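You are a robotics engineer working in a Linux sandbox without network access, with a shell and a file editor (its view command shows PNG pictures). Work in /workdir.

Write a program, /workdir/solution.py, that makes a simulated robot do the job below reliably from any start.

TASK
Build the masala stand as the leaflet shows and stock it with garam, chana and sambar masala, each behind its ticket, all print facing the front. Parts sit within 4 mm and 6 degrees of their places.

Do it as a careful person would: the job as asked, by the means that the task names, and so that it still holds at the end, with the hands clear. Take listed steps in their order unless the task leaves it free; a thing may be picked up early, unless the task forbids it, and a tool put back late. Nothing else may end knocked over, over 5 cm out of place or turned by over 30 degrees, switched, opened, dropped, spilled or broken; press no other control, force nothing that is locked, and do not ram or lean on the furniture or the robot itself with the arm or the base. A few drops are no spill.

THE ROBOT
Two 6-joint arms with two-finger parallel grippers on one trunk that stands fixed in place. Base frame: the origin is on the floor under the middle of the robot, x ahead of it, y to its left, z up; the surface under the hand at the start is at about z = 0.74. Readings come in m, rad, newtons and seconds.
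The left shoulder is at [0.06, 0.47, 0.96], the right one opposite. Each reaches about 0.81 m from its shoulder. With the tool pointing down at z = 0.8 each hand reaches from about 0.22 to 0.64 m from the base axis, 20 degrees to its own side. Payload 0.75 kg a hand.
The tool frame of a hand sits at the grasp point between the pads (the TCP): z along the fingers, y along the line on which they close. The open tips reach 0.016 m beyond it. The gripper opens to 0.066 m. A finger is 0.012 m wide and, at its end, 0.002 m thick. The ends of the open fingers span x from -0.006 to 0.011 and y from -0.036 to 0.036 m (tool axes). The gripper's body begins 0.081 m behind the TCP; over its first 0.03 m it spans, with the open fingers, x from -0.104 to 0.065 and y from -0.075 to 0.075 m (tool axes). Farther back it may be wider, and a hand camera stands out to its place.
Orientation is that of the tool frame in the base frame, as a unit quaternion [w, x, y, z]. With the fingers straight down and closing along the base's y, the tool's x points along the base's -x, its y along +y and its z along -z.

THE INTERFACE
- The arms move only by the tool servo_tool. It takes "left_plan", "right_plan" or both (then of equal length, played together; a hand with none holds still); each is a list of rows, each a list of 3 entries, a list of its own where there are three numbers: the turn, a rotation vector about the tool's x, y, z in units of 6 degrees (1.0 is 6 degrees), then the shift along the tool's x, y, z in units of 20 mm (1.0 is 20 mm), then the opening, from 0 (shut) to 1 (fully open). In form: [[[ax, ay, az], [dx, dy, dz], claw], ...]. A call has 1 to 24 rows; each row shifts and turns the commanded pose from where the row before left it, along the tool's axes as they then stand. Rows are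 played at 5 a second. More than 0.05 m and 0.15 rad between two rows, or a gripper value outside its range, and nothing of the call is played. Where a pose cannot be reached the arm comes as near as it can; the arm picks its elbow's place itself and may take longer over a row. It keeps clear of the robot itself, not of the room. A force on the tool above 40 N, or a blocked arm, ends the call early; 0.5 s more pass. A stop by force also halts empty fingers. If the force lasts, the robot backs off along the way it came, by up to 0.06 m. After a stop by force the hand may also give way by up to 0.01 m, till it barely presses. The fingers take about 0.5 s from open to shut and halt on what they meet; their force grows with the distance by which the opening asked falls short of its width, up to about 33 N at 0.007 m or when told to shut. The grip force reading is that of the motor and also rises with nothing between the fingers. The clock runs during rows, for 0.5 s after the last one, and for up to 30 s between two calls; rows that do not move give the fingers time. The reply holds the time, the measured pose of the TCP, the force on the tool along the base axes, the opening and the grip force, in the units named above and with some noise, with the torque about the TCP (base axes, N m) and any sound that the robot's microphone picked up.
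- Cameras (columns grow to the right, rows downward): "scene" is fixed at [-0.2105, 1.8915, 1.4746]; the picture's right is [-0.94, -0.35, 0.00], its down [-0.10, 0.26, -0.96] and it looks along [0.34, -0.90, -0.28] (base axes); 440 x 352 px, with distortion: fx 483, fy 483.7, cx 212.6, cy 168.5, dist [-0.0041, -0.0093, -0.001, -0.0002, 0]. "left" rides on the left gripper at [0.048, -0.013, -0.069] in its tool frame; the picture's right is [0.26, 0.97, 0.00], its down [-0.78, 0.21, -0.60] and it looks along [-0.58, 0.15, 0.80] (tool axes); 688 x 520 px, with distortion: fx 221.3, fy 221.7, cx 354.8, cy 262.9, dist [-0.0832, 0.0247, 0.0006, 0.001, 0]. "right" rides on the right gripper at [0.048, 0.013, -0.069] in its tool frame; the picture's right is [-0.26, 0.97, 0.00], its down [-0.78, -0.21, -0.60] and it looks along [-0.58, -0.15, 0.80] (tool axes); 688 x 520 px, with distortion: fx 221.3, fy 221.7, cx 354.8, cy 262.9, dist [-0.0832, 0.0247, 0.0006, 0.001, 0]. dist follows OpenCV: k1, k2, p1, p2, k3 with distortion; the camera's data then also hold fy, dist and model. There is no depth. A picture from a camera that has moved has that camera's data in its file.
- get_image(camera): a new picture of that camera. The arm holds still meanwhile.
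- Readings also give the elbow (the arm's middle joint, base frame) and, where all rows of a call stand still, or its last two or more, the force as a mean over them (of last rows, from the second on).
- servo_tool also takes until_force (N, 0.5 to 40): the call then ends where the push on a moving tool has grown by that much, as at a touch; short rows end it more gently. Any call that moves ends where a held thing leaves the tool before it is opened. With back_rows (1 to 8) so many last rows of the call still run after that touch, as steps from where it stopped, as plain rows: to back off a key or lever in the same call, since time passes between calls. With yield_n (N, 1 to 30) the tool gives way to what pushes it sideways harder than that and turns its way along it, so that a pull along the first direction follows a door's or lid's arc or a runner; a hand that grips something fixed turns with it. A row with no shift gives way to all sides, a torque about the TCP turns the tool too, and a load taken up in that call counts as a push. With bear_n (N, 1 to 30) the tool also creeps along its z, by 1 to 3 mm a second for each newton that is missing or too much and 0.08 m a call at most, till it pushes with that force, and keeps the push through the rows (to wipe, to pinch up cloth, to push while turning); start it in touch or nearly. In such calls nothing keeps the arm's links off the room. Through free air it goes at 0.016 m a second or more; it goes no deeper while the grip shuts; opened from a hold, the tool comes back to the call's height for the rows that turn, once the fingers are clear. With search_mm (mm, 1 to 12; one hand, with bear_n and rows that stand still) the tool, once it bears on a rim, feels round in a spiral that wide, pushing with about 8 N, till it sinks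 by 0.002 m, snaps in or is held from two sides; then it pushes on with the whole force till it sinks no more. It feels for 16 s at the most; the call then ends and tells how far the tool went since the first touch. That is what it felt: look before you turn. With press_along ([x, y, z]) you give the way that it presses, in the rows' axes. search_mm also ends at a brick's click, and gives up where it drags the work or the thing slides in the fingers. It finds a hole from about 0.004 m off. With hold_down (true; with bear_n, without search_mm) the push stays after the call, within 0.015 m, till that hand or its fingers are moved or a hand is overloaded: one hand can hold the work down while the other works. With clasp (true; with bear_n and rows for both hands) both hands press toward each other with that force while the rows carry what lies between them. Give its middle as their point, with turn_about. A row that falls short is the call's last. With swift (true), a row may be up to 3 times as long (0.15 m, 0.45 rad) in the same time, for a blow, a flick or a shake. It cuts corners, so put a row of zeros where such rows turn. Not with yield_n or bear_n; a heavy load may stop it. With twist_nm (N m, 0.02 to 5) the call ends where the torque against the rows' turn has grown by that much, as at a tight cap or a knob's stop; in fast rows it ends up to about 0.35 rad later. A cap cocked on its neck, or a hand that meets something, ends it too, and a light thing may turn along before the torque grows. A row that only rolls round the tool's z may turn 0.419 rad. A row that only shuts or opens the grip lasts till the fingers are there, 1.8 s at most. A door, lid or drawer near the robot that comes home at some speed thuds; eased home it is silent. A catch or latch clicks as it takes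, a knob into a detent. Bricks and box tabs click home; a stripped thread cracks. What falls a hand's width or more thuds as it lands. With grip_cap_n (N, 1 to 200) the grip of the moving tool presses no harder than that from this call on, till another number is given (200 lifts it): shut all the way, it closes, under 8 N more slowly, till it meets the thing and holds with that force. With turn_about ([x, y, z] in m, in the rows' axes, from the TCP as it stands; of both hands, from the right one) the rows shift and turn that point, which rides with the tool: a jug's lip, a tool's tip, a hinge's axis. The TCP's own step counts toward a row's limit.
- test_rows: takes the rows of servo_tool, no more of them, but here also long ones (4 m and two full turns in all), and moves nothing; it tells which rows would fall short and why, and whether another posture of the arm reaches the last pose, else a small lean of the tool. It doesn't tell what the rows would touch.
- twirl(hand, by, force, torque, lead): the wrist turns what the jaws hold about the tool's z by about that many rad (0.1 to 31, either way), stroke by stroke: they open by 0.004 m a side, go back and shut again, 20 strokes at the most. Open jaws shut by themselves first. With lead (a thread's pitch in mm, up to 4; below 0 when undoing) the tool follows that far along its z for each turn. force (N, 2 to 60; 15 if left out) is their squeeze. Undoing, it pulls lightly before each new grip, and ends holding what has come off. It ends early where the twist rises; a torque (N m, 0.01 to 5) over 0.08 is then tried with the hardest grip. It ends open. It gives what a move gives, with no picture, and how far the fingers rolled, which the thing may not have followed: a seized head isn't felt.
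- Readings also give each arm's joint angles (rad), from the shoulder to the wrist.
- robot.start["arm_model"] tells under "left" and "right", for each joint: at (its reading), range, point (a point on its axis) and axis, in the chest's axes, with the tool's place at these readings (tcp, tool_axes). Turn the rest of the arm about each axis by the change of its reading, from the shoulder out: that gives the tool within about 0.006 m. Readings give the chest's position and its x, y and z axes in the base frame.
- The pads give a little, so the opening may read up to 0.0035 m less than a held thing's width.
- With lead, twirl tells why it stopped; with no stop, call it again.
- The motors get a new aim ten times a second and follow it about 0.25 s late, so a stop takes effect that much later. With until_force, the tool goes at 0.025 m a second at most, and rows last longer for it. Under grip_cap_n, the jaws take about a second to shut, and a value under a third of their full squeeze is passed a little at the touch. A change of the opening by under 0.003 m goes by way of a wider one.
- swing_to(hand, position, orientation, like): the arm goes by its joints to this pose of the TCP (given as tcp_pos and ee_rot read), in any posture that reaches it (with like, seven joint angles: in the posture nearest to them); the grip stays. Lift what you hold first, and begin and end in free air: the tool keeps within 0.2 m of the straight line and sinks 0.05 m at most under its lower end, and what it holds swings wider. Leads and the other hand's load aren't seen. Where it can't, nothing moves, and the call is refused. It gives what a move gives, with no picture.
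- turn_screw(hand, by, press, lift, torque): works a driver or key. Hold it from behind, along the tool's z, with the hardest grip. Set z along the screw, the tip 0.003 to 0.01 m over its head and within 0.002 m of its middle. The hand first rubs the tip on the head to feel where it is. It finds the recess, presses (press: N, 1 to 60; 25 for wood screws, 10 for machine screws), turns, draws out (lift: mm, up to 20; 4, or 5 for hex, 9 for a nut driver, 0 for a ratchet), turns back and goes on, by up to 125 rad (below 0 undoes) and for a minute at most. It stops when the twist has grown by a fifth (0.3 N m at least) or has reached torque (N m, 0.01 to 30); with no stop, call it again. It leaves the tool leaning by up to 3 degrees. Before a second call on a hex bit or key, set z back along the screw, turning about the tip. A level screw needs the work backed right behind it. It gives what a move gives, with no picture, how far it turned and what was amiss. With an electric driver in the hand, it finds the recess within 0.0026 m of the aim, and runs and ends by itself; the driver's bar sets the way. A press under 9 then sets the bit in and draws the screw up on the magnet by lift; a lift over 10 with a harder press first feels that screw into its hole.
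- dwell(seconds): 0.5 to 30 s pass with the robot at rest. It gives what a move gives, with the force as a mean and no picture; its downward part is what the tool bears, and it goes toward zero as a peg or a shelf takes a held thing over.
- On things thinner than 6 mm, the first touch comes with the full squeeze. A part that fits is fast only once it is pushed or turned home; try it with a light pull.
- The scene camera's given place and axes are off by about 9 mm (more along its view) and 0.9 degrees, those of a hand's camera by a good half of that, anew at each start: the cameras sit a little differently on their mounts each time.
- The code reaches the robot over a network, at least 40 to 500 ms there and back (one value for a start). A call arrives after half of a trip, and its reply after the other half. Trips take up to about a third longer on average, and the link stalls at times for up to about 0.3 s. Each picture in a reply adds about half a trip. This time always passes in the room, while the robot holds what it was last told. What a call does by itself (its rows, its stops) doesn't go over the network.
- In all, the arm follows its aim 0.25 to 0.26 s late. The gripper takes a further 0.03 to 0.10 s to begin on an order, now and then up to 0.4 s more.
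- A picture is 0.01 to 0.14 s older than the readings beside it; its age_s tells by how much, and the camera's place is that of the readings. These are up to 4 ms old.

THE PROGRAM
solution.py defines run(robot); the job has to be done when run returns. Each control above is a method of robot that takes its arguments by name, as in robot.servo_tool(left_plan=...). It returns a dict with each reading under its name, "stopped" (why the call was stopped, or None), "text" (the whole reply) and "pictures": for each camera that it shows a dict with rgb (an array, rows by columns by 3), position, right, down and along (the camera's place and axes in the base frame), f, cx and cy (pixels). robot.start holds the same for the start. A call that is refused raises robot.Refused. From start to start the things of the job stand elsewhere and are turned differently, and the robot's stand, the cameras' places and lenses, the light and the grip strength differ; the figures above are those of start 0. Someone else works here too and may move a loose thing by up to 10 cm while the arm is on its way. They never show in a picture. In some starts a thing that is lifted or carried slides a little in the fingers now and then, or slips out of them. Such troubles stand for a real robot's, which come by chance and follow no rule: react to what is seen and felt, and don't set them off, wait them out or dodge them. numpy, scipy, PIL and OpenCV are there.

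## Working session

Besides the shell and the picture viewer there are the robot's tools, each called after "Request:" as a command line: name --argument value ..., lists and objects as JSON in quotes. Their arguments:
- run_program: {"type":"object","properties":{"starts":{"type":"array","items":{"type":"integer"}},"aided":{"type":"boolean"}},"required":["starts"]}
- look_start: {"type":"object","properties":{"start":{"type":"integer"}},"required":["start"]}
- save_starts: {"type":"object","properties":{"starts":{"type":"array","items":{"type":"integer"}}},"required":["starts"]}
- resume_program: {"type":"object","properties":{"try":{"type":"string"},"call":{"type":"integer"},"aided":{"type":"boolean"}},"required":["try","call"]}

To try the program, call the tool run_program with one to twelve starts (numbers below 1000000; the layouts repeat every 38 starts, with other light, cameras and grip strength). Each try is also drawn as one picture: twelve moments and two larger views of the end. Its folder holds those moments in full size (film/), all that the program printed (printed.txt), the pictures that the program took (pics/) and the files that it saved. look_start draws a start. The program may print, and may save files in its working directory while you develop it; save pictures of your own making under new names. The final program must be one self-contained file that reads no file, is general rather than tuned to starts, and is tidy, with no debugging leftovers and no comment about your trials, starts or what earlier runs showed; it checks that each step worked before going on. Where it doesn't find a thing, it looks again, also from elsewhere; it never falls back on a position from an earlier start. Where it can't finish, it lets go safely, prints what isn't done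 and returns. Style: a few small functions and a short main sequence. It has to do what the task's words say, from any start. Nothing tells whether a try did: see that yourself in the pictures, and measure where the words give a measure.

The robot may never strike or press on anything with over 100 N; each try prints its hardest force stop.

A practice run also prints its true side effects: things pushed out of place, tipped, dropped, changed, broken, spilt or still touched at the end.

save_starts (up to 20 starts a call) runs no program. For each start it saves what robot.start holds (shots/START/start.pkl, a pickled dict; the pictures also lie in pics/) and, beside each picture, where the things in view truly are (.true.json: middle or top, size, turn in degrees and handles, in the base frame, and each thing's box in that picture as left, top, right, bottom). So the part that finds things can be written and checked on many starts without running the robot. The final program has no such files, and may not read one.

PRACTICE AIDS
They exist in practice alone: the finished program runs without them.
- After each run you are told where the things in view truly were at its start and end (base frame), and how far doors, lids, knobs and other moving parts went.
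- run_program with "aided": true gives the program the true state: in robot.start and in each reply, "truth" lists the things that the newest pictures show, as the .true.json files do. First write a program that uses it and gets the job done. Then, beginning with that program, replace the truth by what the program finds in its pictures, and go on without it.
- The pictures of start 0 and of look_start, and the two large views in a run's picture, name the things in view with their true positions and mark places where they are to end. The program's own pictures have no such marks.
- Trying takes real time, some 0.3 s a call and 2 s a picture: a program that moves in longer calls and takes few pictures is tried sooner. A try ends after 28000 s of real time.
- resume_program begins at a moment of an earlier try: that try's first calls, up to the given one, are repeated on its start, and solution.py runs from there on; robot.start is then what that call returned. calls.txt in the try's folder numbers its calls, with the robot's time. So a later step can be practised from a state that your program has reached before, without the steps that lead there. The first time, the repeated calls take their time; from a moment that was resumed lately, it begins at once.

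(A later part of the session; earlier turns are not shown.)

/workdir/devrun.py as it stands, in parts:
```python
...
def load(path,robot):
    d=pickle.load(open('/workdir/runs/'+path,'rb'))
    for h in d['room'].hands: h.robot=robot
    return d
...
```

View /workdir/v/a.png

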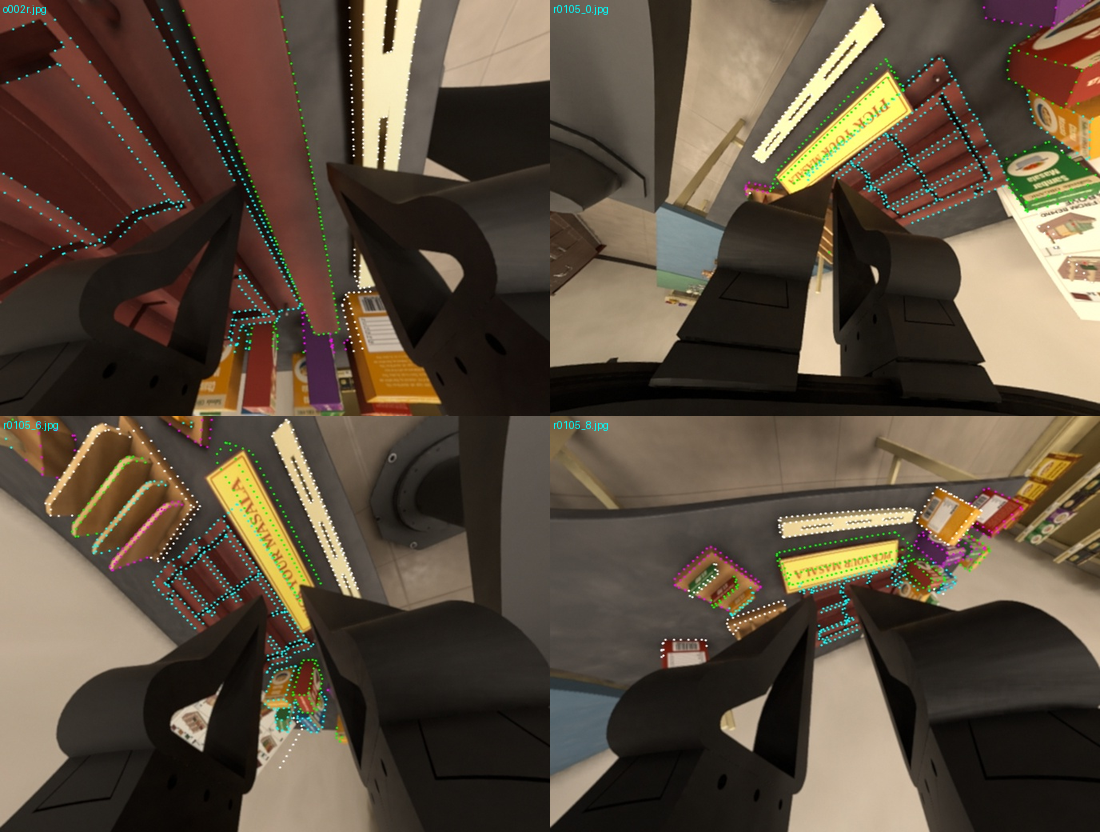

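```bash
cd /workdir; python - <<'E'
import pickle,numpy as np
L=pickle.load(open('runs/029_start74/calls.pkl','rb'))
for i in range(74,79):
    n,k,r=L[i]
    if n!='servo_tool': continue
    print(i,n,{a:(len(b) if isinstance(b,list) else b) for a,b in k.items()},r.get('stopped'),r['right_tcp_pos'],r['right_grip_width'],r['right_grasp_force'],r['right_wrist_force'],r['time_s'])
    if i==76: print(r['text']);print(k)
for t in L[104][2].get('truth') or []:
    if 'sign' in t['name']: print(t)
E
grep -l "slipped" runs/*/printed.txt; grep -h -B2 -A3 "slipped" runs/02[78]*/printed.txt | cut -c1-160
```

```text
74 servo_tool {'right_plan': 2} None [0.4018, -0.1543, 0.8017] 0.0481 0.1 [3.8, 2.7, -1.6] 180.1
75 servo_tool {'right_plan': 3, 'grip_cap_n': 200} None [0.4003, -0.1534, 0.8025] 0.0233 33.5 [4.0, 2.9, 1.1] 181.6
76 servo_tool {'right_plan': 6} None [0.4002, -0.1535, 0.8525] 0.0002 24.1 [0.3, -0.8, -2.7] 183.4
time_s: 183.4
left_tcp_pos: [0.2956, 0.5811, 1.149]
left_ee_rot: [0.003, 0.0, 1.0, -0.01]
left_wrist_force: [0.3, 0.8, 0.2]
left_mean force: [0.51, 0.12, 0.16]
left_moment: [-0.03, 0.01, -0.03]
left_grip_width: 0.0014
left_grasp_force: 0.1
left_joint angles: [-0.457, -0.283, 0.0, 1.571, 0.023, 1.861, -0.452]
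left_elbow: [0.0372, 0.4571, 1.2653]
right_tcp_pos: [0.4002, -0.1535, 0.8525]
right_ee_rot: [-0.023, -0.687, 0.726, -0.023]
right_wrist_force: [0.3, -0.8, -2.7]
right_mean force: [-0.21, -0.06, -2.81]
right_moment: [0.07, -0.1, 0.04]
right_grip_width: 0.0002
right_grasp_force: 24.1
right_joint angles: [0.77, 0.541, 0.0, 1.496, -0.051, 1.152, -0.726]
right_elbow: [0.2071, -0.3274, 1.186]
right joints allow a turn about the tool's z of: [3.665, -2.269]
chest position: [-0.0, -0.0, 0.9599]
chest axes: [[1.0, 0.0, 0.0], [0.0, 1.0, 0.0], [0.0, 0.0, 1.0]]
{'right_plan': [[[0.05218103464103863, -0.05479810383414734, 0.0070028366787461705], [-0.10930125765104132, -0.05156338722478726, -0.7716731870225257], 0.0], [[0.003985795849021805, 0.004934448526413916, 0.011723690344975706], [0.04064861484780191, -0.00406093544385866, -0.6200587000192659], 0.0], [[0.0038333522639376035, 0.004775126640191333, 0.01219523520961208], [0.040640453949480904, -0.004363944067220515, -0.6201735589881074], 0.0], [[0.0036567526169285977, 0.004588605659863783, 0.012659348066033851], [0.04060048592971072, -0.00462765789457642, -0.6203096127498531], 0.0], [[9.14598252482721e-18, 8.328090764419227e-18, 3.130303026762081e-17], [2.7755575615628914e-15, 0.0, 0.0], 0.0], [[9.14598252482721e-18, 8.328090764419227e-18, 3.130303026762081e-17], [1.3877787807814457e-15, 0.0, 0.0], 0.0]]}
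77 servo_tool {'right_plan': 3, 'grip_cap_n': 200} None [0.3999, -0.1532, 0.8534] 0.0201 0.1 [1.8, 1.5, -2.0] 185.0
78 servo_tool {'right_plan': 6} None [0.3997, -0.1527, 0.9023] 0.0201 0.0 [0.2, -0.3, -2.6] 186.9
{'name': 'header sign', 'centre': [0.424, -0.153, 0.767], 'size': [0.306, 0.024, 0.07], 'yaw': -93.0, 'tilt': 62, 'foot_top_z': [0.74, 0.794]}
runs/028_start19/printed.txt
runs/028_start7/printed.txt
runs/029_start74/printed.txt
546 at grasp 1.0 -0.8 1.5 | 0.3 0.1 0.6 
548 !! stopped in row 8 (left hand): the held thing left the tool; the commanded pose is now the measured one []
548 TROUBLE the garam slipped out of the fingers || stopped in row 8 (left hand): the held thing left the tool; the commanded pose is now the measured one[]
564 relocated garam True -1.5 2.2 -0.0 | -0.0 0.0 -0.7 
564 plan garam l (0,95,0,camup)
568 o95 l d2/11 
--
760 TROUBLE the fingers did not close on the garam (opening 32 mm) || None['heard: crack']
762 plan garam rl (22,97,45,camup) (-22,95,28,camdn)
765 TROUBLE the garam slipped out of the fingers || 
766 !! None ['heard: thud']
788 relocated garam False -0.0 0.0 0.0 | 0.0 -0.0 -0.0 
788 TROUBLE the garam is not to be seen || 
```

```bash
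cd /workdir; python - <<'E'
import pickle,numpy as np
L=pickle.load(open('runs/029_start40/calls.pkl','rb'))
last={}
for i,(n,k,r) in enumerate(L):
    for t in r.get('truth') or []:
        if 'ticket' in t['name'] or 'rail' in t['name']:
            v=(tuple(t['centre']),t['yaw'],t['tilt'])
            if last.get(t['name'])!=v: print(i,t['name'],v);last[t['name']]=v
for i in range(228,234):
    n,k,r=L[i]
    if n=='servo_tool': print(i,len(k['left_plan']),r['left_joint angles'],r['left_tcp_pos'],r['time_s'],[l for l in r['text'].split('\n') if ':' not in l or 'short' in l or 'reach' in l])
E
sed -n '/136 pull/,/201 stretch/p' runs/029_start39/printed.txt | grep -E "pulled|way|pull" | cut -c1-120
```

```text
0 ticket rail ((0.329, 0.102, 0.75), -87.0, 0)
0 price ticket ((0.442, -0.104, 0.767), -85.0, 0)
0 price ticket ((0.482, -0.1, 0.767), -85.0, 0)
0 price ticket ((0.402, -0.107, 0.767), -85.0, 0)
1 price ticket ((0.442, -0.104, 0.767), -85.0, 0)
1 price ticket ((0.482, -0.1, 0.767), -85.0, 0)
1 price ticket ((0.402, -0.107, 0.767), -85.0, 0)
2 price ticket ((0.442, -0.104, 0.767), -85.0, 0)
2 price ticket ((0.482, -0.1, 0.767), -85.0, 0)
2 price ticket ((0.402, -0.107, 0.767), -85.0, 0)
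3 price ticket ((0.442, -0.104, 0.767), -85.0, 0)
3 price ticket ((0.482, -0.1, 0.767), -85.0, 0)
3 price ticket ((0.402, -0.107, 0.767), -85.0, 0)
4 price ticket ((0.442, -0.104, 0.767), -85.0, 0)
4 price ticket ((0.482, -0.1, 0.767), -85.0, 0)
4 price ticket ((0.402, -0.107, 0.767), -85.0, 0)
5 price ticket ((0.442, -0.104, 0.767), -85.0, 0)
5 price ticket ((0.482, -0.1, 0.767), -85.0, 0)
5 price ticket ((0.402, -0.107, 0.767), -85.0, 0)
6 price ticket ((0.442, -0.104, 0.767), -85.0, 0)
6 price ticket ((0.482, -0.1, 0.767), -85.0, 0)
6 price ticket ((0.402, -0.107, 0.767), -85.0, 0)
7 price ticket ((0.442, -0.104, 0.767), -85.0, 0)
7 price ticket ((0.482, -0.1, 0.767), -85.0, 0)
7 price ticket ((0.402, -0.107, 0.767), -85.0, 0)
8 price ticket ((0.442, -0.104, 0.767), -85.0, 0)
8 price ticket ((0.482, -0.1, 0.767), -85.0, 0)
8 price ticket ((0.402, -0.107, 0.767), -85.0, 0)
9 price ticket ((0.442, -0.104, 0.767), -85.0, 0)
9 price ticket ((0.482, -0.1, 0.767), -85.0, 0)
9 price ticket ((0.402, -0.107, 0.767), -85.0, 0)
10 price ticket ((0.442, -0.104, 0.767), -85.0, 0)
10 price ticket ((0.482, -0.1, 0.767), -85.0, 0)
10 price ticket ((0.402, -0.107, 0.767), -85.0, 0)
11 price ticket ((0.442, -0.104, 0.767), -85.0, 0)
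11 price ticket ((0.482, -0.1, 0.767), -85.0, 0)
11 price ticket ((0.402, -0.107, 0.767), -85.0, 0)
12 price ticket ((0.442, -0.104, 0.767), -85.0, 0)
12 price ticket ((0.482, -0.1, 0.767), -85.0, 0)
12 price ticket ((0.402, -0.107, 0.767), -85.0, 0)
13 price ticket ((0.442, -0.104, 0.767), -85.0, 0)
13 price ticket ((0.482, -0.1, 0.767), -85.0, 0)
13 price ticket ((0.402, -0.107, 0.767), -85.0, 0)
14 price ticket ((0.442, -0.104, 0.767), -85.0, 0)
14 price ticket ((0.482, -0.1, 0.767), -85.0, 0)
14 price ticket ((0.402, -0.107, 0.767), -85.0, 0)
15 price ticket ((0.442, -0.104, 0.767), -85.0, 0)
15 price ticket ((0.482, -0.1, 0.767), -85.0, 0)
15 price ticket ((0.402, -0.107, 0.767), -85.0, 0)
16 price ticket ((0.442, -0.104, 0.767), -85.0, 0)
16 price ticket ((0.482, -0.1, 0.767), -85.0, 0)
16 price ticket ((0.402, -0.107, 0.767), -85.0, 0)
17 price ticket ((0.442, -0.104, 0.767), -85.0, 0)
17 price ticket ((0.482, -0.1, 0.767), -85.0, 0)
17 price ticket ((0.402, -0.107, 0.767), -85.0, 0)
18 price ticket ((0.442, -0.104, 0.767), -85.0, 0)
18 price ticket ((0.482, -0.1, 0.767), -85.0, 0)
18 price ticket ((0.402, -0.107, 0.767), -85.0, 0)
19 price ticket ((0.442, -0.104, 0.767), -85.0, 0)
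19 price ticket ((0.482, -0.1, 0.767), -85.0, 0)
19 price ticket ((0.402, -0.107, 0.767), -85.0, 0)
20 price ticket ((0.442, -0.104, 0.767), -85.0, 0)
20 price ticket ((0.482, -0.1, 0.767), -85.0, 0)
20 price ticket ((0.402, -0.107, 0.767), -85.0, 0)
21 price ticket ((0.442, -0.104, 0.767), -85.0, 0)
21 price ticket ((0.482, -0.1, 0.767), -85.0, 0)
21 price ticket ((0.402, -0.107, 0.767), -85.0, 0)
22 price ticket ((0.442, -0.104, 0.767), -85.0, 0)
22 price ticket ((0.482, -0.1, 0.767), -85.0, 0)
22 price ticket ((0.402, -0.107, 0.767), -85.0, 0)
23 price ticket ((0.442, -0.104, 0.767), -85.0, 0)
23 price ticket ((0.482, -0.1, 0.767), -85.0, 0)
23 price ticket ((0.402, -0.107, 0.767), -85.0, 0)
24 price ticket ((0.442, -0.104, 0.767), -85.0, 0)
24 price ticket ((0.482, -0.1, 0.767), -85.0, 0)
24 price ticket ((0.402, -0.107, 0.767), -85.0, 0)
25 price ticket ((0.442, -0.104, 0.767), -85.0, 0)
25 price ticket ((0.482, -0.1, 0.767), -85.0, 0)
25 price ticket ((0.402, -0.107, 0.767), -85.0, 0)
26 price ticket ((0.442, -0.104, 0.767), -85.0, 0)
26 price ticket ((0.482, -0.1, 0.767), -85.0, 0)
26 price ticket ((0.402, -0.107, 0.767), -85.0, 0)
27 price ticket ((0.442, -0.104, 0.767), -85.0, 0)
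27 price ticket ((0.482, -0.1, 0.767), -85.0, 0)
27 price ticket ((0.402, -0.107, 0.767), -85.0, 0)
28 price ticket ((0.442, -0.104, 0.767), -85.0, 0)
28 price ticket ((0.482, -0.1, 0.767), -85.0, 0)
28 price ticket ((0.402, -0.107, 0.767), -85.0, 0)
29 price ticket ((0.442, -0.104, 0.767), -85.0, 0)
29 price ticket ((0.482, -0.1, 0.767), -85.0, 0)
29 price ticket ((0.402, -0.107, 0.767), -85.0, 0)
30 price ticket ((0.442, -0.104, 0.767), -85.0, 0)
30 price ticket ((0.482, -0.1, 0.767), -85.0, 0)
30 price ticket ((0.402, -0.107, 0.767), -85.0, 0)
31 price ticket ((0.442, -0.104, 0.767), -85.0, 0)
31 price ticket ((0.482, -0.1, 0.767), -85.0, 0)
31 price ticket ((0.402, -0.107, 0.767), -85.0, 0)
32 price ticket ((0.442, -0.104, 0.767), -85.0, 0)
32 price ticket ((0.482, -0.1, 0.767), -85.0, 0)
32 price ticket ((0.402, -0.107, 0.767), -85.0, 0)
33 price ticket ((0.442, -0.104, 0.767), -85.0, 0)
33 price ticket ((0.482, -0.1, 0.767), -85.0, 0)
33 price ticket ((0.402, -0.107, 0.767), -85.0, 0)
34 price ticket ((0.442, -0.104, 0.767), -85.0, 0)
34 price ticket ((0.482, -0.1, 0.767), -85.0, 0)
34 price ticket ((0.402, -0.107, 0.767), -85.0, 0)
35 price ticket ((0.442, -0.104, 0.767), -85.0, 0)
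35 price ticket ((0.482, -0.1, 0.767), -85.0, 0)
35 price ticket ((0.402, -0.107, 0.767), -85.0, 0)
36 price ticket ((0.442, -0.104, 0.767), -85.0, 0)
36 price ticket ((0.482, -0.1, 0.767), -85.0, 0)
36 price ticket ((0.402, -0.107, 0.767), -85.0, 0)
37 price ticket ((0.442, -0.104, 0.767), -85.0, 0)
37 price ticket ((0.482, -0.1, 0.767), -85.0, 0)
37 price ticket ((0.402, -0.107, 0.767), -85.0, 0)
38 price ticket ((0.442, -0.104, 0.767), -85.0, 0)
38 price ticket ((0.482, -0.1, 0.767), -85.0, 0)
38 price ticket ((0.402, -0.107, 0.767), -85.0, 0)
39 price ticket ((0.442, -0.104, 0.767), -85.0, 0)
39 price ticket ((0.482, -0.1, 0.767), -85.0, 0)
39 price ticket ((0.402, -0.107, 0.767), -85.0, 0)
40 price ticket ((0.442, -0.104, 0.767), -85.0, 0)
40 price ticket ((0.482, -0.1, 0.767), -85.0, 0)
40 price ticket ((0.402, -0.107, 0.767), -85.0, 0)
41 price ticket ((0.442, -0.104, 0.767), -85.0, 0)
41 price ticket ((0.482, -0.1, 0.767), -85.0, 0)
41 price ticket ((0.402, -0.107, 0.767), -85.0, 0)
42 price ticket ((0.442, -0.104, 0.767), -85.0, 0)
42 price ticket ((0.482, -0.1, 0.767), -85.0, 0)
42 price ticket ((0.402, -0.107, 0.767), -85.0, 0)
43 price ticket ((0.442, -0.104, 0.767), -85.0, 0)
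43 price ticket ((0.482, -0.1, 0.767), -85.0, 0)
43 price ticket ((0.402, -0.107, 0.767), -85.0, 0)
44 price ticket ((0.442, -0.104, 0.767), -85.0, 0)
44 price ticket ((0.482, -0.1, 0.767), -85.0, 0)
44 price ticket ((0.402, -0.107, 0.767), -85.0, 0)
45 price ticket ((0.442, -0.104, 0.767), -85.0, 0)
45 price ticket ((0.482, -0.1, 0.767), -85.0, 0)
45 price ticket ((0.402, -0.107, 0.767), -85.0, 0)
46 price ticket ((0.442, -0.104, 0.767), -85.0, 0)
46 price ticket ((0.482, -0.1, 0.767), -85.0, 0)
46 price ticket ((0.402, -0.107, 0.767), -85.0, 0)
47 price ticket ((0.442, -0.104, 0.767), -85.0, 0)
47 price ticket ((0.482, -0.1, 0.767), -85.0, 0)
47 price ticket ((0.402, -0.107, 0.767), -85.0, 0)
48 price ticket ((0.442, -0.104, 0.767), -85.0, 0)
48 price ticket ((0.482, -0.1, 0.767), -85.0, 0)
48 price ticket ((0.402, -0.107, 0.767), -85.0, 0)
49 price ticket ((0.442, -0.104, 0.767), -85.0, 0)
49 price ticket ((0.482, -0.1, 0.767), -85.0, 0)
49 price ticket ((0.402, -0.107, 0.767), -85.0, 0)
50 price ticket ((0.442, -0.104, 0.767), -85.0, 0)
50 price ticket ((0.482, -0.1, 0.767), -85.0, 0)
50 price ticket ((0.402, -0.107, 0.767), -85.0, 0)
51 price ticket ((0.442, -0.104, 0.767), -85.0, 0)
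51 price ticket ((0.482, -0.1, 0.767), -85.0, 0)
51 price ticket ((0.402, -0.107, 0.767), -85.0, 0)
52 price ticket ((0.442, -0.104, 0.767), -85.0, 0)
52 price ticket ((0.482, -0.1, 0.767), -85.0, 0)
52 price ticket ((0.402, -0.107, 0.767), -85.0, 0)
53 price ticket ((0.442, -0.104, 0.767), -85.0, 0)
53 price ticket ((0.482, -0.1, 0.767), -85.0, 0)
53 price ticket ((0.402, -0.107, 0.767), -85.0, 0)
54 price ticket ((0.442, -0.104, 0.767), -85.0, 0)
54 price ticket ((0.482, -0.1, 0.767), -85.0, 0)
54 price ticket ((0.402, -0.107, 0.767), -85.0, 0)
55 price ticket ((0.442, -0.104, 0.767), -85.0, 0)
55 price ticket ((0.482, -0.1, 0.767), -85.0, 0)
55 price ticket ((0.402, -0.107, 0.767), -85.0, 0)
56 price ticket ((0.442, -0.104, 0.767), -85.0, 0)
56 price ticket ((0.482, -0.1, 0.767), -85.0, 0)
56 price ticket ((0.402, -0.107, 0.767), -85.0, 0)
57 price ticket ((0.442, -0.104, 0.767), -85.0, 0)
57 price ticket ((0.482, -0.1, 0.767), -85.0, 0)
57 price ticket ((0.402, -0.107, 0.767), -85.0, 0)
58 price ticket ((0.442, -0.104, 0.767), -85.0, 0)
58 price ticket ((0.482, -0.1, 0.767), -85.0, 0)
58 price ticket ((0.402, -0.107, 0.767), -85.0, 0)
59 price ticket ((0.442, -0.104, 0.767), -85.0, 0)
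59 price ticket ((0.482, -0.1, 0.767), -85.0, 0)
59 price ticket ((0.402, -0.107, 0.767), -85.0, 0)
60 price ticket ((0.442, -0.104, 0.767), -85.0, 0)
60 price ticket ((0.482, -0.1, 0.767), -85.0, 0)
60 price ticket ((0.402, -0.107, 0.767), -85.0, 0)
61 price ticket ((0.442, -0.104, 0.767), -85.0, 0)
61 price ticket ((0.482, -0.1, 0.767), -85.0, 0)
61 price ticket ((0.402, -0.107, 0.767), -85.0, 0)
62 price ticket ((0.442, -0.104, 0.767), -85.0, 0)
62 price ticket ((0.482, -0.1, 0.767), -85.0, 0)
62 price ticket ((0.402, -0.107, 0.767), -85.0, 0)
63 price ticket ((0.442, -0.104, 0.767), -85.0, 0)
63 price ticket ((0.482, -0.1, 0.767), -85.0, 0)
63 price ticket ((0.402, -0.107, 0.767), -85.0, 0)
64 price ticket ((0.442, -0.104, 0.767), -85.0, 0)
64 price ticket ((0.482, -0.1, 0.767), -85.0, 0)
64 price ticket ((0.402, -0.107, 0.767), -85.0, 0)
65 price ticket ((0.442, -0.104, 0.767), -85.0, 0)
65 price ticket ((0.482, -0.1, 0.767), -85.0, 0)
65 price ticket ((0.402, -0.107, 0.767), -85.0, 0)
66 price ticket ((0.442, -0.104, 0.767), -85.0, 0)
66 price ticket ((0.482, -0.1, 0.767), -85.0, 0)
66 price ticket ((0.402, -0.107, 0.767), -85.0, 0)
67 price ticket ((0.442, -0.104, 0.767), -85.0, 0)
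67 price ticket ((0.482, -0.1, 0.767), -85.0, 0)
67 price ticket ((0.402, -0.107, 0.767), -85.0, 0)
68 price ticket ((0.442, -0.104, 0.767), -85.0, 0)
68 price ticket ((0.482, -0.1, 0.767), -85.0, 0)
68 price ticket ((0.402, -0.107, 0.767), -85.0, 0)
69 price ticket ((0.442, -0.104, 0.767), -85.0, 0)
69 price ticket ((0.482, -0.1, 0.767), -85.0, 0)
69 price ticket ((0.402, -0.107, 0.767), -85.0, 0)
70 price ticket ((0.442, -0.104, 0.767), -85.0, 0)
70 price ticket ((0.482, -0.1, 0.767), -85.0, 0)
70 price ticket ((0.402, -0.107, 0.767), -85.0, 0)
71 price ticket ((0.442, -0.104, 0.767), -85.0, 0)
71 price ticket ((0.482, -0.1, 0.767), -85.0, 0)
71 price ticket ((0.402, -0.107, 0.767), -85.0, 0)
72 price ticket ((0.442, -0.104, 0.767), -85.0, 0)
72 price ticket ((0.482, -0.1, 0.767), -85.0, 0)
72 price ticket ((0.402, -0.107, 0.767), -85.0, 0)
73 price ticket ((0.442, -0.104, 0.767), -85.0, 0)
73 price ticket ((0.482, -0.1, 0.767), -85.0, 0)
73 price ticket ((0.402, -0.107, 0.767), -85.0, 0)
74 price ticket ((0.442, -0.104, 0.767), -85.0, 0)
74 price ticket ((0.482, -0.1, 0.767), -85.0, 0)
74 price ticket ((0.402, -0.107, 0.767), -85.0, 0)
75 price ticket ((0.442, -0.104, 0.767), -85.0, 0)
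75 price ticket ((0.482, -0.1, 0.767), -85.0, 0)
75 price ticket ((0.402, -0.107, 0.767), -85.0, 0)
76 price ticket ((0.442, -0.104, 0.767), -85.0, 0)
76 price ticket ((0.482, -0.1, 0.767), -85.0, 0)
76 price ticket ((0.402, -0.107, 0.767), -85.0, 0)
77 price ticket ((0.442, -0.104, 0.767), -85.0, 0)
77 price ticket ((0.482, -0.1, 0.767), -85.0, 0)
77 price ticket ((0.402, -0.107, 0.767), -85.0, 0)
78 price ticket ((0.442, -0.104, 0.767), -85.0, 0)
78 price ticket ((0.482, -0.1, 0.767), -85.0, 0)
78 price ticket ((0.402, -0.107, 0.767), -85.0, 0)
79 price ticket ((0.442, -0.104, 0.767), -85.0, 0)
79 price ticket ((0.482, -0.1, 0.767), -85.0, 0)
79 price ticket ((0.402, -0.107, 0.767), -85.0, 0)
80 price ticket ((0.442, -0.104, 0.767), -85.0, 0)
80 price ticket ((0.482, -0.1, 0.767), -85.0, 0)
80 price ticket ((0.402, -0.107, 0.767), -85.0, 0)
81 price ticket ((0.442, -0.104, 0.767), -85.0, 0)
81 price ticket ((0.482, -0.1, 0.767), -85.0, 0)
81 price ticket ((0.402, -0.107, 0.767), -85.0, 0)
82 price ticket ((0.442, -0.104, 0.767), -85.0, 0)
82 price ticket ((0.482, -0.1, 0.767), -85.0, 0)
82 price ticket ((0.402, -0.107, 0.767), -85.0, 0)
83 price ticket ((0.442, -0.104, 0.767), -85.0, 0)
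83 price ticket ((0.482, -0.1, 0.767), -85.0, 0)
83 price ticket ((0.402, -0.107, 0.767), -85.0, 0)
84 price ticket ((0.442, -0.104, 0.767), -85.0, 0)
84 price ticket ((0.482, -0.1, 0.767), -85.0, 0)
84 price ticket ((0.402, -0.107, 0.767), -85.0, 0)
85 price ticket ((0.442, -0.104, 0.767), -85.0, 0)
85 price ticket ((0.482, -0.1, 0.767), -85.0, 0)
85 price ticket ((0.402, -0.107, 0.767), -85.0, 0)
86 price ticket ((0.442, -0.104, 0.767), -85.0, 0)
86 price ticket ((0.482, -0.1, 0.767), -85.0, 0)
86 price ticket ((0.402, -0.107, 0.767), -85.0, 0)
87 price ticket ((0.442, -0.104, 0.767), -85.0, 0)
87 price ticket ((0.482, -0.1, 0.767), -85.0, 0)
87 price ticket ((0.402, -0.107, 0.767), -85.0, 0)
88 price ticket ((0.442, -0.104, 0.767), -85.0, 0)
88 price ticket ((0.482, -0.1, 0.767), -85.0, 0)
88 price ticket ((0.402, -0.107, 0.767), -85.0, 0)
89 price ticket ((0.442, -0.104, 0.767), -85.0, 0)
89 price ticket ((0.482, -0.1, 0.767), -85.0, 0)
89 price ticket ((0.402, -0.107, 0.767), -85.0, 0)
90 price ticket ((0.442, -0.104, 0.767), -85.0, 0)
90 price ticket ((0.482, -0.1, 0.767), -85.0, 0)
90 price ticket ((0.402, -0.107, 0.767), -85.0, 0)
91 ticket rail ((0.39, 0.136, 0.75), -85.0, 0)
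91 price ticket ((0.442, -0.104, 0.767), -85.0, 0)
91 price ticket ((0.482, -0.1, 0.767), -85.0, 0)
91 price ticket ((0.402, -0.107, 0.767), -85.0, 0)
92 price ticket ((0.442, -0.104, 0.767), -85.0, 0)
92 price ticket ((0.482, -0.1, 0.767), -85.0, 0)
92 price ticket ((0.402, -0.107, 0.767), -85.0, 0)
93 price ticket ((0.442, -0.104, 0.767), -85.0, 0)
93 price ticket ((0.482, -0.1, 0.767), -85.0, 0)
93 price ticket ((0.402, -0.107, 0.767), -85.0, 0)
94 price ticket ((0.442, -0.104, 0.767), -85.0, 0)
94 price ticket ((0.482, -0.1, 0.767), -85.0, 0)
94 price ticket ((0.402, -0.107, 0.767), -85.0, 0)
95 price ticket ((0.442, -0.104, 0.767), -85.0, 0)
95 price ticket ((0.482, -0.1, 0.767), -85.0, 0)
95 price ticket ((0.402, -0.107, 0.767), -85.0, 0)
96 price ticket ((0.442, -0.104, 0.767), -85.0, 0)
96 price ticket ((0.482, -0.1, 0.767), -85.0, 0)
96 price ticket ((0.402, -0.107, 0.767), -85.0, 0)
97 price ticket ((0.442, -0.104, 0.767), -85.0, 0)
97 price ticket ((0.482, -0.1, 0.767), -85.0, 0)
97 price ticket ((0.402, -0.107, 0.767), -85.0, 0)
98 price ticket ((0.442, -0.104, 0.767), -85.0, 0)
98 price ticket ((0.482, -0.1, 0.767), -85.0, 0)
98 price ticket ((0.402, -0.107, 0.767), -85.0, 0)
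< truncated lines 300-741 >
...cket ((0.482, -0.101, 0.767), -84.0, 0)
243 price ticket ((0.401, -0.1, 0.782), -83.0, 59)
244 price ticket ((0.442, -0.105, 0.767), -84.0, 0)
244 price ticket ((0.482, -0.101, 0.767), -84.0, 0)
244 price ticket ((0.401, -0.1, 0.782), -83.0, 59)
245 price ticket ((0.442, -0.105, 0.767), -84.0, 0)
245 price ticket ((0.482, -0.101, 0.767), -84.0, 0)
245 price ticket ((0.401, -0.1, 0.782), -83.0, 59)
246 price ticket ((0.442, -0.105, 0.767), -84.0, 0)
246 price ticket ((0.482, -0.101, 0.767), -84.0, 0)
246 price ticket ((0.401, -0.1, 0.782), -83.0, 59)
247 price ticket ((0.442, -0.105, 0.767), -84.0, 0)
247 price ticket ((0.482, -0.101, 0.767), -84.0, 0)
247 price ticket ((0.401, -0.1, 0.782), -83.0, 59)
248 price ticket ((0.442, -0.105, 0.767), -84.0, 0)
248 price ticket ((0.482, -0.101, 0.767), -84.0, 0)
248 price ticket ((0.401, -0.1, 0.782), -83.0, 59)
249 price ticket ((0.442, -0.105, 0.767), -84.0, 0)
249 price ticket ((0.482, -0.101, 0.767), -84.0, 0)
249 price ticket ((0.401, -0.1, 0.782), -83.0, 59)
250 price ticket ((0.442, -0.105, 0.767), -84.0, 0)
250 price ticket ((0.482, -0.101, 0.767), -84.0, 0)
250 price ticket ((0.401, -0.1, 0.782), -83.0, 59)
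251 price ticket ((0.442, -0.105, 0.767), -84.0, 0)
251 price ticket ((0.482, -0.101, 0.767), -84.0, 0)
251 price ticket ((0.401, -0.1, 0.782), -83.0, 59)
252 price ticket ((0.442, -0.105, 0.767), -84.0, 0)
252 price ticket ((0.482, -0.101, 0.767), -84.0, 0)
252 price ticket ((0.401, -0.1, 0.782), -83.0, 59)
253 price ticket ((0.442, -0.105, 0.767), -84.0, 0)
253 price ticket ((0.482, -0.101, 0.767), -84.0, 0)
253 price ticket ((0.401, -0.1, 0.782), -83.0, 59)
254 price ticket ((0.442, -0.105, 0.767), -84.0, 0)
254 price ticket ((0.482, -0.101, 0.767), -84.0, 0)
254 price ticket ((0.401, -0.1, 0.782), -83.0, 59)
255 price ticket ((0.442, -0.105, 0.767), -84.0, 0)
255 price ticket ((0.482, -0.101, 0.767), -84.0, 0)
255 price ticket ((0.401, -0.1, 0.782), -83.0, 59)
256 price ticket ((0.442, -0.105, 0.767), -84.0, 0)
256 price ticket ((0.482, -0.101, 0.767), -84.0, 0)
256 price ticket ((0.401, -0.1, 0.782), -83.0, 59)
257 price ticket ((0.442, -0.105, 0.767), -84.0, 0)
257 price ticket ((0.482, -0.101, 0.767), -84.0, 0)
257 price ticket ((0.401, -0.1, 0.782), -83.0, 59)
258 price ticket ((0.442, -0.105, 0.767), -84.0, 0)
258 price ticket ((0.482, -0.101, 0.767), -84.0, 0)
258 price ticket ((0.401, -0.1, 0.782), -83.0, 59)
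259 price ticket ((0.442, -0.105, 0.767), -84.0, 0)
259 price ticket ((0.482, -0.101, 0.767), -84.0, 0)
259 price ticket ((0.401, -0.1, 0.782), -83.0, 59)
260 price ticket ((0.442, -0.105, 0.767), -84.0, 0)
260 price ticket ((0.482, -0.101, 0.767), -84.0, 0)
260 price ticket ((0.401, -0.1, 0.782), -83.0, 59)
261 price ticket ((0.442, -0.105, 0.767), -84.0, 0)
261 price ticket ((0.482, -0.101, 0.767), -84.0, 0)
261 price ticket ((0.401, -0.1, 0.782), -83.0, 59)
262 price ticket ((0.442, -0.105, 0.767), -84.0, 0)
262 price ticket ((0.482, -0.101, 0.767), -84.0, 0)
262 price ticket ((0.401, -0.1, 0.782), -83.0, 59)
263 price ticket ((0.442, -0.105, 0.767), -84.0, 0)
263 price ticket ((0.482, -0.101, 0.767), -84.0, 0)
263 price ticket ((0.401, -0.1, 0.782), -83.0, 59)
264 price ticket ((0.442, -0.105, 0.767), -84.0, 0)
264 price ticket ((0.482, -0.101, 0.767), -84.0, 0)
264 price ticket ((0.401, -0.1, 0.782), -83.0, 59)
265 price ticket ((0.442, -0.105, 0.767), -84.0, 0)
265 price ticket ((0.482, -0.101, 0.767), -84.0, 0)
265 price ticket ((0.401, -0.1, 0.782), -83.0, 59)
266 price ticket ((0.442, -0.105, 0.767), -84.0, 0)
266 price ticket ((0.482, -0.101, 0.767), -84.0, 0)
266 price ticket ((0.401, -0.1, 0.782), -83.0, 59)
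267 price ticket ((0.442, -0.105, 0.767), -84.0, 0)
267 price ticket ((0.482, -0.101, 0.767), -84.0, 0)
267 price ticket ((0.401, -0.1, 0.782), -83.0, 59)
268 price ticket ((0.442, -0.105, 0.767), -84.0, 0)
268 price ticket ((0.482, -0.101, 0.767), -84.0, 0)
268 price ticket ((0.401, -0.1, 0.782), -83.0, 59)
269 price ticket ((0.442, -0.105, 0.767), -84.0, 0)
269 price ticket ((0.482, -0.101, 0.767), -84.0, 0)
269 price ticket ((0.401, -0.1, 0.782), -83.0, 59)
270 price ticket ((0.442, -0.105, 0.767), -84.0, 0)
270 price ticket ((0.482, -0.101, 0.767), -84.0, 0)
270 price ticket ((0.401, -0.1, 0.782), -83.0, 59)
271 price ticket ((0.442, -0.105, 0.767), -84.0, 0)
271 price ticket ((0.482, -0.101, 0.767), -84.0, 0)
271 price ticket ((0.401, -0.1, 0.782), -83.0, 59)
272 price ticket ((0.442, -0.105, 0.767), -84.0, 0)
272 price ticket ((0.482, -0.101, 0.767), -84.0, 0)
272 price ticket ((0.401, -0.1, 0.782), -83.0, 59)
273 price ticket ((0.442, -0.105, 0.767), -84.0, 0)
273 price ticket ((0.482, -0.101, 0.767), -84.0, 0)
273 price ticket ((0.401, -0.1, 0.782), -83.0, 59)
274 price ticket ((0.442, -0.105, 0.767), -84.0, 0)
274 price ticket ((0.482, -0.101, 0.767), -84.0, 0)
274 price ticket ((0.401, -0.1, 0.782), -83.0, 59)
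275 price ticket ((0.442, -0.105, 0.767), -84.0, 0)
275 price ticket ((0.482, -0.101, 0.767), -84.0, 0)
275 price ticket ((0.401, -0.1, 0.782), -83.0, 59)
276 price ticket ((0.442, -0.105, 0.767), -84.0, 0)
276 price ticket ((0.482, -0.101, 0.767), -84.0, 0)
276 price ticket ((0.401, -0.1, 0.782), -83.0, 59)
277 price ticket ((0.442, -0.105, 0.767), -84.0, 0)
277 price ticket ((0.482, -0.101, 0.767), -84.0, 0)
277 price ticket ((0.401, -0.1, 0.782), -83.0, 59)
278 price ticket ((0.442, -0.105, 0.767), -84.0, 0)
278 price ticket ((0.482, -0.101, 0.767), -84.0, 0)
278 price ticket ((0.401, -0.1, 0.782), -83.0, 59)
279 price ticket ((0.442, -0.105, 0.767), -84.0, 0)
279 price ticket ((0.482, -0.101, 0.767), -84.0, 0)
279 price ticket ((0.401, -0.1, 0.782), -83.0, 59)
280 price ticket ((0.442, -0.105, 0.767), -84.0, 0)
280 price ticket ((0.482, -0.101, 0.767), -84.0, 0)
280 price ticket ((0.401, -0.1, 0.782), -83.0, 59)
281 price ticket ((0.442, -0.105, 0.767), -84.0, 0)
281 price ticket ((0.482, -0.101, 0.767), -84.0, 0)
281 price ticket ((0.401, -0.1, 0.782), -83.0, 59)
282 price ticket ((0.442, -0.105, 0.767), -84.0, 0)
282 price ticket ((0.482, -0.101, 0.767), -84.0, 0)
282 price ticket ((0.401, -0.1, 0.782), -83.0, 59)
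283 price ticket ((0.442, -0.105, 0.767), -84.0, 0)
283 price ticket ((0.482, -0.101, 0.767), -84.0, 0)
283 price ticket ((0.401, -0.1, 0.782), -83.0, 59)
284 price ticket ((0.442, -0.105, 0.767), -84.0, 0)
284 price ticket ((0.482, -0.101, 0.767), -84.0, 0)
284 price ticket ((0.401, -0.1, 0.782), -83.0, 59)
285 price ticket ((0.442, -0.105, 0.767), -84.0, 0)
285 price ticket ((0.482, -0.101, 0.767), -84.0, 0)
285 price ticket ((0.401, -0.1, 0.782), -83.0, 59)
286 price ticket ((0.442, -0.105, 0.767), -84.0, 0)
286 price ticket ((0.482, -0.101, 0.767), -84.0, 0)
286 price ticket ((0.401, -0.1, 0.782), -83.0, 59)
287 price ticket ((0.442, -0.105, 0.767), -84.0, 0)
287 price ticket ((0.482, -0.101, 0.767), -84.0, 0)
287 price ticket ((0.401, -0.1, 0.782), -83.0, 59)
288 price ticket ((0.442, -0.105, 0.767), -84.0, 0)
288 price ticket ((0.482, -0.101, 0.767), -84.0, 0)
288 price ticket ((0.401, -0.1, 0.782), -83.0, 59)
289 price ticket ((0.442, -0.105, 0.767), -84.0, 0)
289 price ticket ((0.482, -0.101, 0.767), -84.0, 0)
289 price ticket ((0.401, -0.1, 0.782), -83.0, 59)
290 price ticket ((0.442, -0.105, 0.767), -84.0, 0)
290 price ticket ((0.482, -0.101, 0.767), -84.0, 0)
290 price ticket ((0.401, -0.1, 0.782), -83.0, 59)
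291 price ticket ((0.442, -0.105, 0.767), -84.0, 0)
291 price ticket ((0.482, -0.101, 0.767), -84.0, 0)
291 price ticket ((0.401, -0.1, 0.782), -83.0, 59)
292 price ticket ((0.442, -0.105, 0.767), -84.0, 0)
292 price ticket ((0.482, -0.101, 0.767), -84.0, 0)
292 price ticket ((0.401, -0.1, 0.782), -83.0, 59)
293 price ticket ((0.442, -0.105, 0.767), -84.0, 0)
293 price ticket ((0.482, -0.101, 0.767), -84.0, 0)
293 price ticket ((0.401, -0.1, 0.782), -83.0, 59)
294 price ticket ((0.442, -0.105, 0.767), -84.0, 0)
294 price ticket ((0.482, -0.101, 0.767), -84.0, 0)
294 price ticket ((0.401, -0.1, 0.782), -83.0, 59)
295 price ticket ((0.442, -0.105, 0.767), -84.0, 0)
295 price ticket ((0.482, -0.101, 0.767), -84.0, 0)
295 price ticket ((0.401, -0.1, 0.782), -83.0, 59)
296 price ticket ((0.442, -0.105, 0.767), -84.0, 0)
296 price ticket ((0.482, -0.101, 0.767), -84.0, 0)
296 price ticket ((0.401, -0.1, 0.782), -83.0, 59)
297 price ticket ((0.442, -0.105, 0.767), -84.0, 0)
297 price ticket ((0.482, -0.101, 0.767), -84.0, 0)
297 price ticket ((0.401, -0.1, 0.782), -83.0, 59)
298 price ticket ((0.442, -0.105, 0.767), -84.0, 0)
298 price ticket ((0.482, -0.101, 0.767), -84.0, 0)
298 price ticket ((0.401, -0.1, 0.782), -83.0, 59)
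299 price ticket ((0.442, -0.105, 0.767), -84.0, 0)
299 price ticket ((0.482, -0.101, 0.767), -84.0, 0)
299 price ticket ((0.401, -0.1, 0.782), -83.0, 59)
300 price ticket ((0.442, -0.105, 0.767), -84.0, 0)
300 price ticket ((0.482, -0.101, 0.767), -84.0, 0)
300 price ticket ((0.401, -0.1, 0.782), -83.0, 59)
301 price ticket ((0.442, -0.105, 0.767), -84.0, 0)
301 price ticket ((0.482, -0.101, 0.767), -84.0, 0)
301 price ticket ((0.401, -0.1, 0.782), -83.0, 59)
302 price ticket ((0.442, -0.105, 0.767), -84.0, 0)
302 price ticket ((0.482, -0.101, 0.767), -84.0, 0)
302 price ticket ((0.401, -0.1, 0.782), -83.0, 59)
303 price ticket ((0.442, -0.105, 0.767), -84.0, 0)
303 price ticket ((0.482, -0.101, 0.767), -84.0, 0)
303 price ticket ((0.401, -0.1, 0.782), -83.0, 59)
304 price ticket ((0.442, -0.105, 0.767), -84.0, 0)
304 price ticket ((0.482, -0.101, 0.767), -84.0, 0)
304 price ticket ((0.401, -0.1, 0.782), -83.0, 59)
305 price ticket ((0.442, -0.105, 0.767), -84.0, 0)
305 price ticket ((0.482, -0.101, 0.767), -84.0, 0)
305 price ticket ((0.401, -0.1, 0.782), -83.0, 59)
306 price ticket ((0.442, -0.105, 0.767), -84.0, 0)
306 price ticket ((0.482, -0.101, 0.767), -84.0, 0)
306 price ticket ((0.401, -0.1, 0.782), -83.0, 59)
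307 price ticket ((0.442, -0.105, 0.767), -84.0, 0)
307 price ticket ((0.482, -0.101, 0.767), -84.0, 0)
307 price ticket ((0.401, -0.1, 0.782), -83.0, 59)
308 price ticket ((0.442, -0.105, 0.767), -84.0, 0)
308 price ticket ((0.482, -0.101, 0.767), -84.0, 0)
308 price ticket ((0.401, -0.1, 0.782), -83.0, 59)
309 price ticket ((0.442, -0.105, 0.767), -84.0, 0)
309 price ticket ((0.482, -0.101, 0.767), -84.0, 0)
309 price ticket ((0.401, -0.1, 0.782), -83.0, 59)
310 price ticket ((0.442, -0.105, 0.767), -84.0, 0)
310 price ticket ((0.482, -0.101, 0.767), -84.0, 0)
310 price ticket ((0.401, -0.1, 0.782), -83.0, 59)
311 price ticket ((0.442, -0.105, 0.767), -84.0, 0)
311 price ticket ((0.482, -0.101, 0.767), -84.0, 0)
311 price ticket ((0.401, -0.1, 0.782), -83.0, 59)
312 price ticket ((0.442, -0.105, 0.767), -84.0, 0)
312 price ticket ((0.482, -0.101, 0.767), -84.0, 0)
312 price ticket ((0.401, -0.1, 0.782), -83.0, 59)
313 price ticket ((0.442, -0.105, 0.767), -84.0, 0)
313 price ticket ((0.482, -0.101, 0.767), -84.0, 0)
313 price ticket ((0.401, -0.1, 0.782), -83.0, 59)
314 price ticket ((0.442, -0.105, 0.767), -84.0, 0)
314 price ticket ((0.482, -0.101, 0.767), -84.0, 0)
314 price ticket ((0.401, -0.1, 0.782), -83.0, 59)
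315 price ticket ((0.442, -0.105, 0.767), -84.0, 0)
315 price ticket ((0.482, -0.101, 0.767), -84.0, 0)
315 price ticket ((0.401, -0.1, 0.782), -83.0, 59)
316 price ticket ((0.442, -0.105, 0.767), -84.0, 0)
316 price ticket ((0.482, -0.101, 0.767), -84.0, 0)
316 price ticket ((0.401, -0.1, 0.782), -83.0, 59)
317 price ticket ((0.442, -0.105, 0.767), -84.0, 0)
317 price ticket ((0.482, -0.101, 0.767), -84.0, 0)
317 price ticket ((0.401, -0.1, 0.782), -83.0, 59)
318 price ticket ((0.442, -0.105, 0.767), -84.0, 0)
318 price ticket ((0.482, -0.101, 0.767), -84.0, 0)
318 price ticket ((0.401, -0.1, 0.782), -83.0, 59)
319 price ticket ((0.442, -0.105, 0.767), -84.0, 0)
319 price ticket ((0.482, -0.101, 0.767), -84.0, 0)
319 price ticket ((0.401, -0.1, 0.782), -83.0, 59)
320 price ticket ((0.442, -0.105, 0.767), -84.0, 0)
320 price ticket ((0.482, -0.101, 0.767), -84.0, 0)
320 price ticket ((0.401, -0.1, 0.782), -83.0, 59)
321 price ticket ((0.442, -0.105, 0.767), -84.0, 0)
321 price ticket ((0.482, -0.101, 0.767), -84.0, 0)
321 price ticket ((0.401, -0.1, 0.782), -83.0, 59)
322 price ticket ((0.442, -0.105, 0.767), -84.0, 0)
322 price ticket ((0.482, -0.101, 0.767), -84.0, 0)
322 price ticket ((0.401, -0.1, 0.782), -83.0, 59)
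323 price ticket ((0.442, -0.105, 0.767), -84.0, 0)
323 price ticket ((0.482, -0.101, 0.767), -84.0, 0)
323 price ticket ((0.401, -0.1, 0.782), -83.0, 59)
324 price ticket ((0.442, -0.105, 0.767), -84.0, 0)
324 price ticket ((0.482, -0.101, 0.767), -84.0, 0)
324 price ticket ((0.401, -0.1, 0.782), -83.0, 59)
325 price ticket ((0.442, -0.105, 0.767), -84.0, 0)
325 price ticket ((0.482, -0.101, 0.767), -84.0, 0)
325 price ticket ((0.401, -0.1, 0.782), -83.0, 59)
326 price ticket ((0.442, -0.105, 0.767), -84.0, 0)
326 price ticket ((0.482, -0.101, 0.767), -84.0, 0)
326 price ticket ((0.401, -0.1, 0.782), -83.0, 59)
327 price ticket ((0.442, -0.105, 0.767), -84.0, 0)
327 price ticket ((0.482, -0.101, 0.767), -84.0, 0)
327 price ticket ((0.401, -0.1, 0.782), -83.0, 59)
328 price ticket ((0.442, -0.105, 0.767), -84.0, 0)
328 price ticket ((0.482, -0.101, 0.767), -84.0, 0)
328 price ticket ((0.401, -0.1, 0.782), -83.0, 59)
329 price ticket ((0.442, -0.105, 0.767), -84.0, 0)
329 price ticket ((0.482, -0.101, 0.767), -84.0, 0)
329 price ticket ((0.401, -0.1, 0.782), -83.0, 59)
330 price ticket ((0.442, -0.105, 0.767), -84.0, 0)
330 price ticket ((0.482, -0.101, 0.767), -84.0, 0)
330 price ticket ((0.401, -0.1, 0.782), -83.0, 59)
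229 2 [0.194, 1.178, 0.0, 0.773, 1.536, 0.511, -1.744] [0.7664, 0.2324, 0.8402] 624.2 []
230 3 [0.194, 1.176, 0.0, 0.773, 1.524, 0.511, -1.731] [0.766, 0.2322, 0.8407] 627.5 []
231 10 [0.337, 0.972, 0.0, 1.206, 3.061, 0.239, -3.067] [0.7325, 0.2302, 0.8369] 629.6 ['left hand out of reach, approached as far as the arm can: row 5 (row 5: joint 4, 6 at its end (1 is at the shoulder); short by 0.004 m and 0.052 rad)']
232 3 [0.337, 0.969, 0.0, 1.208, 3.074, 0.239, -3.068] [0.7327, 0.2305, 0.8387] 631.3 []
233 8 [0.182, 0.88, 0.0, 1.265, 1.974, 0.494, -2.149] [0.7219, 0.2596, 0.8778] 633.9 []
136 pull left (-22, -83, 30, 14, 0) to [0.414, 0.038, -1.399] 0.573 []
148 pulled -2.4 9.1 0.0 | -0.0 -0.0 -0.9 l:w14.2 F17,-9,-4
150 pulled -7.1 11.8 0.0 | 0.0 -0.0 -1.3 l:w14.4 F15,-1,1
152 pulled -8.3 9.9 -0.0 | 0.0 -0.0 -0.1 l:w14.4 F17,1,-2
154 pulled -7.3 6.7 -0.0 | 0.0 -0.0 1.7 l:w14.3 F14,4,-1
156 pulled -6.0 5.5 0.0 | 0.0 -0.0 2.7 l:w14.2 F16,3,-2
158 pulled -4.9 4.7 -0.0 | 0.0 -0.0 3.3 l:w14.2 F17,3,-1
160 pulled -4.7 3.8 -0.0 | 0.0 -0.0 3.6 l:w14.2 F16,2,-3
162 pulled -4.1 1.0 -0.0 | -0.0 -0.0 3.7 l:w14.2 F16,4,1
164 pulled -3.3 2.0 -0.0 | 0.0 -0.0 3.8 l:w14.2 F16,3,-1
166 pulled -3.4 1.7 0.0 | -0.0 -0.0 3.7 l:w14.2 F16,2,-1
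168 pulled -3.3 1.5 0.0 | 0.0 -0.0 3.6 l:w14.1 F16,2,-2
170 pulled -2.6 2.6 -0.0 | -0.0 -0.0 3.5 l:w14.1 F16,1,-2
172 pulled -2.9 -1.4 0.0 | -0.0 -0.0 3.6 l:w14.1 F15,1,-1
```

```bash
cd /workdir; cat > changes.py <<'E'
"""python changes.py RUN word... : when things with these words in their names truly moved"""
import pickle,sys,numpy as np
L=pickle.load(open('runs/%s/calls.pkl'%sys.argv[1],'rb'));seen=[]
for i,(n,k,r) in enumerate(L):
    for t in r.get('truth') or []:
        if any(w in t['name'] for w in sys.argv[2:]):
            v=np.r_[np.array(t['centre'])*1e3,t['yaw'],t['tilt']]
            if not any(a==t['name'] and np.abs(v-b).max()<2.1 for a,b in seen):
                seen.append((t['name'],v))
                if i: print(i,t['name'],v.round().astype(int).tolist())
E
python changes.py 029_start40 ticket rack | head -20; sed -n '/121 relocated/,/141 plan/p' runs/029_start40/printed.txt | cut -c1-140 | head -30
```

```text
91 ticket rail [390, 136, 750, -85, 0]
126 price ticket [402, -104, 772, -85, 12]
127 price ticket [401, -101, 778, -84, 28]
128 price ticket [401, -100, 782, -83, 59]
132 ticket rail [390, 137, 795, -85, 0]
133 ticket rail [414, -73, 868, -86, 2]
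134 ticket rail [375, -290, 791, -75, 1]
137 ticket rail [371, -291, 763, -75, 0]
138 ticket rail [377, -291, 750, -76, 1]
121 relocated rail True 39.6 -47.4 0.0 | -0.0 0.0 12.3 
121 plan 8.7 rail r (-20,16,45,camup)
125 o6 r d0/5 base:0.95/204
125 place rail 0.97 0.2 -0.2 0.0 | 0.0 0.0 -0.0 
129 o7 r d1/7 base:0.70/107
129 place rail 0.96 0.3 -0.3 0.0 | 0.0 -0.0 0.4 
130 at grasp -5.2 -1.2 3.0 | 0.2 -0.2 0.6 
132 plan 5.6 rail r (-21,12,45,camup)
136 o8 r d2/8 rail*:0.98/286
138 down 1.3 -3.1 1.5 | -0.2 -0.5 -0.4 r:w23.2 F-6,-1,11
141 o9 r d0/6 
141 set 0.7 -4.2 0.0 | -0.0 -0.0 -0.1 
141 plan -2.4 chana l (-22,95,10,camdn)
```

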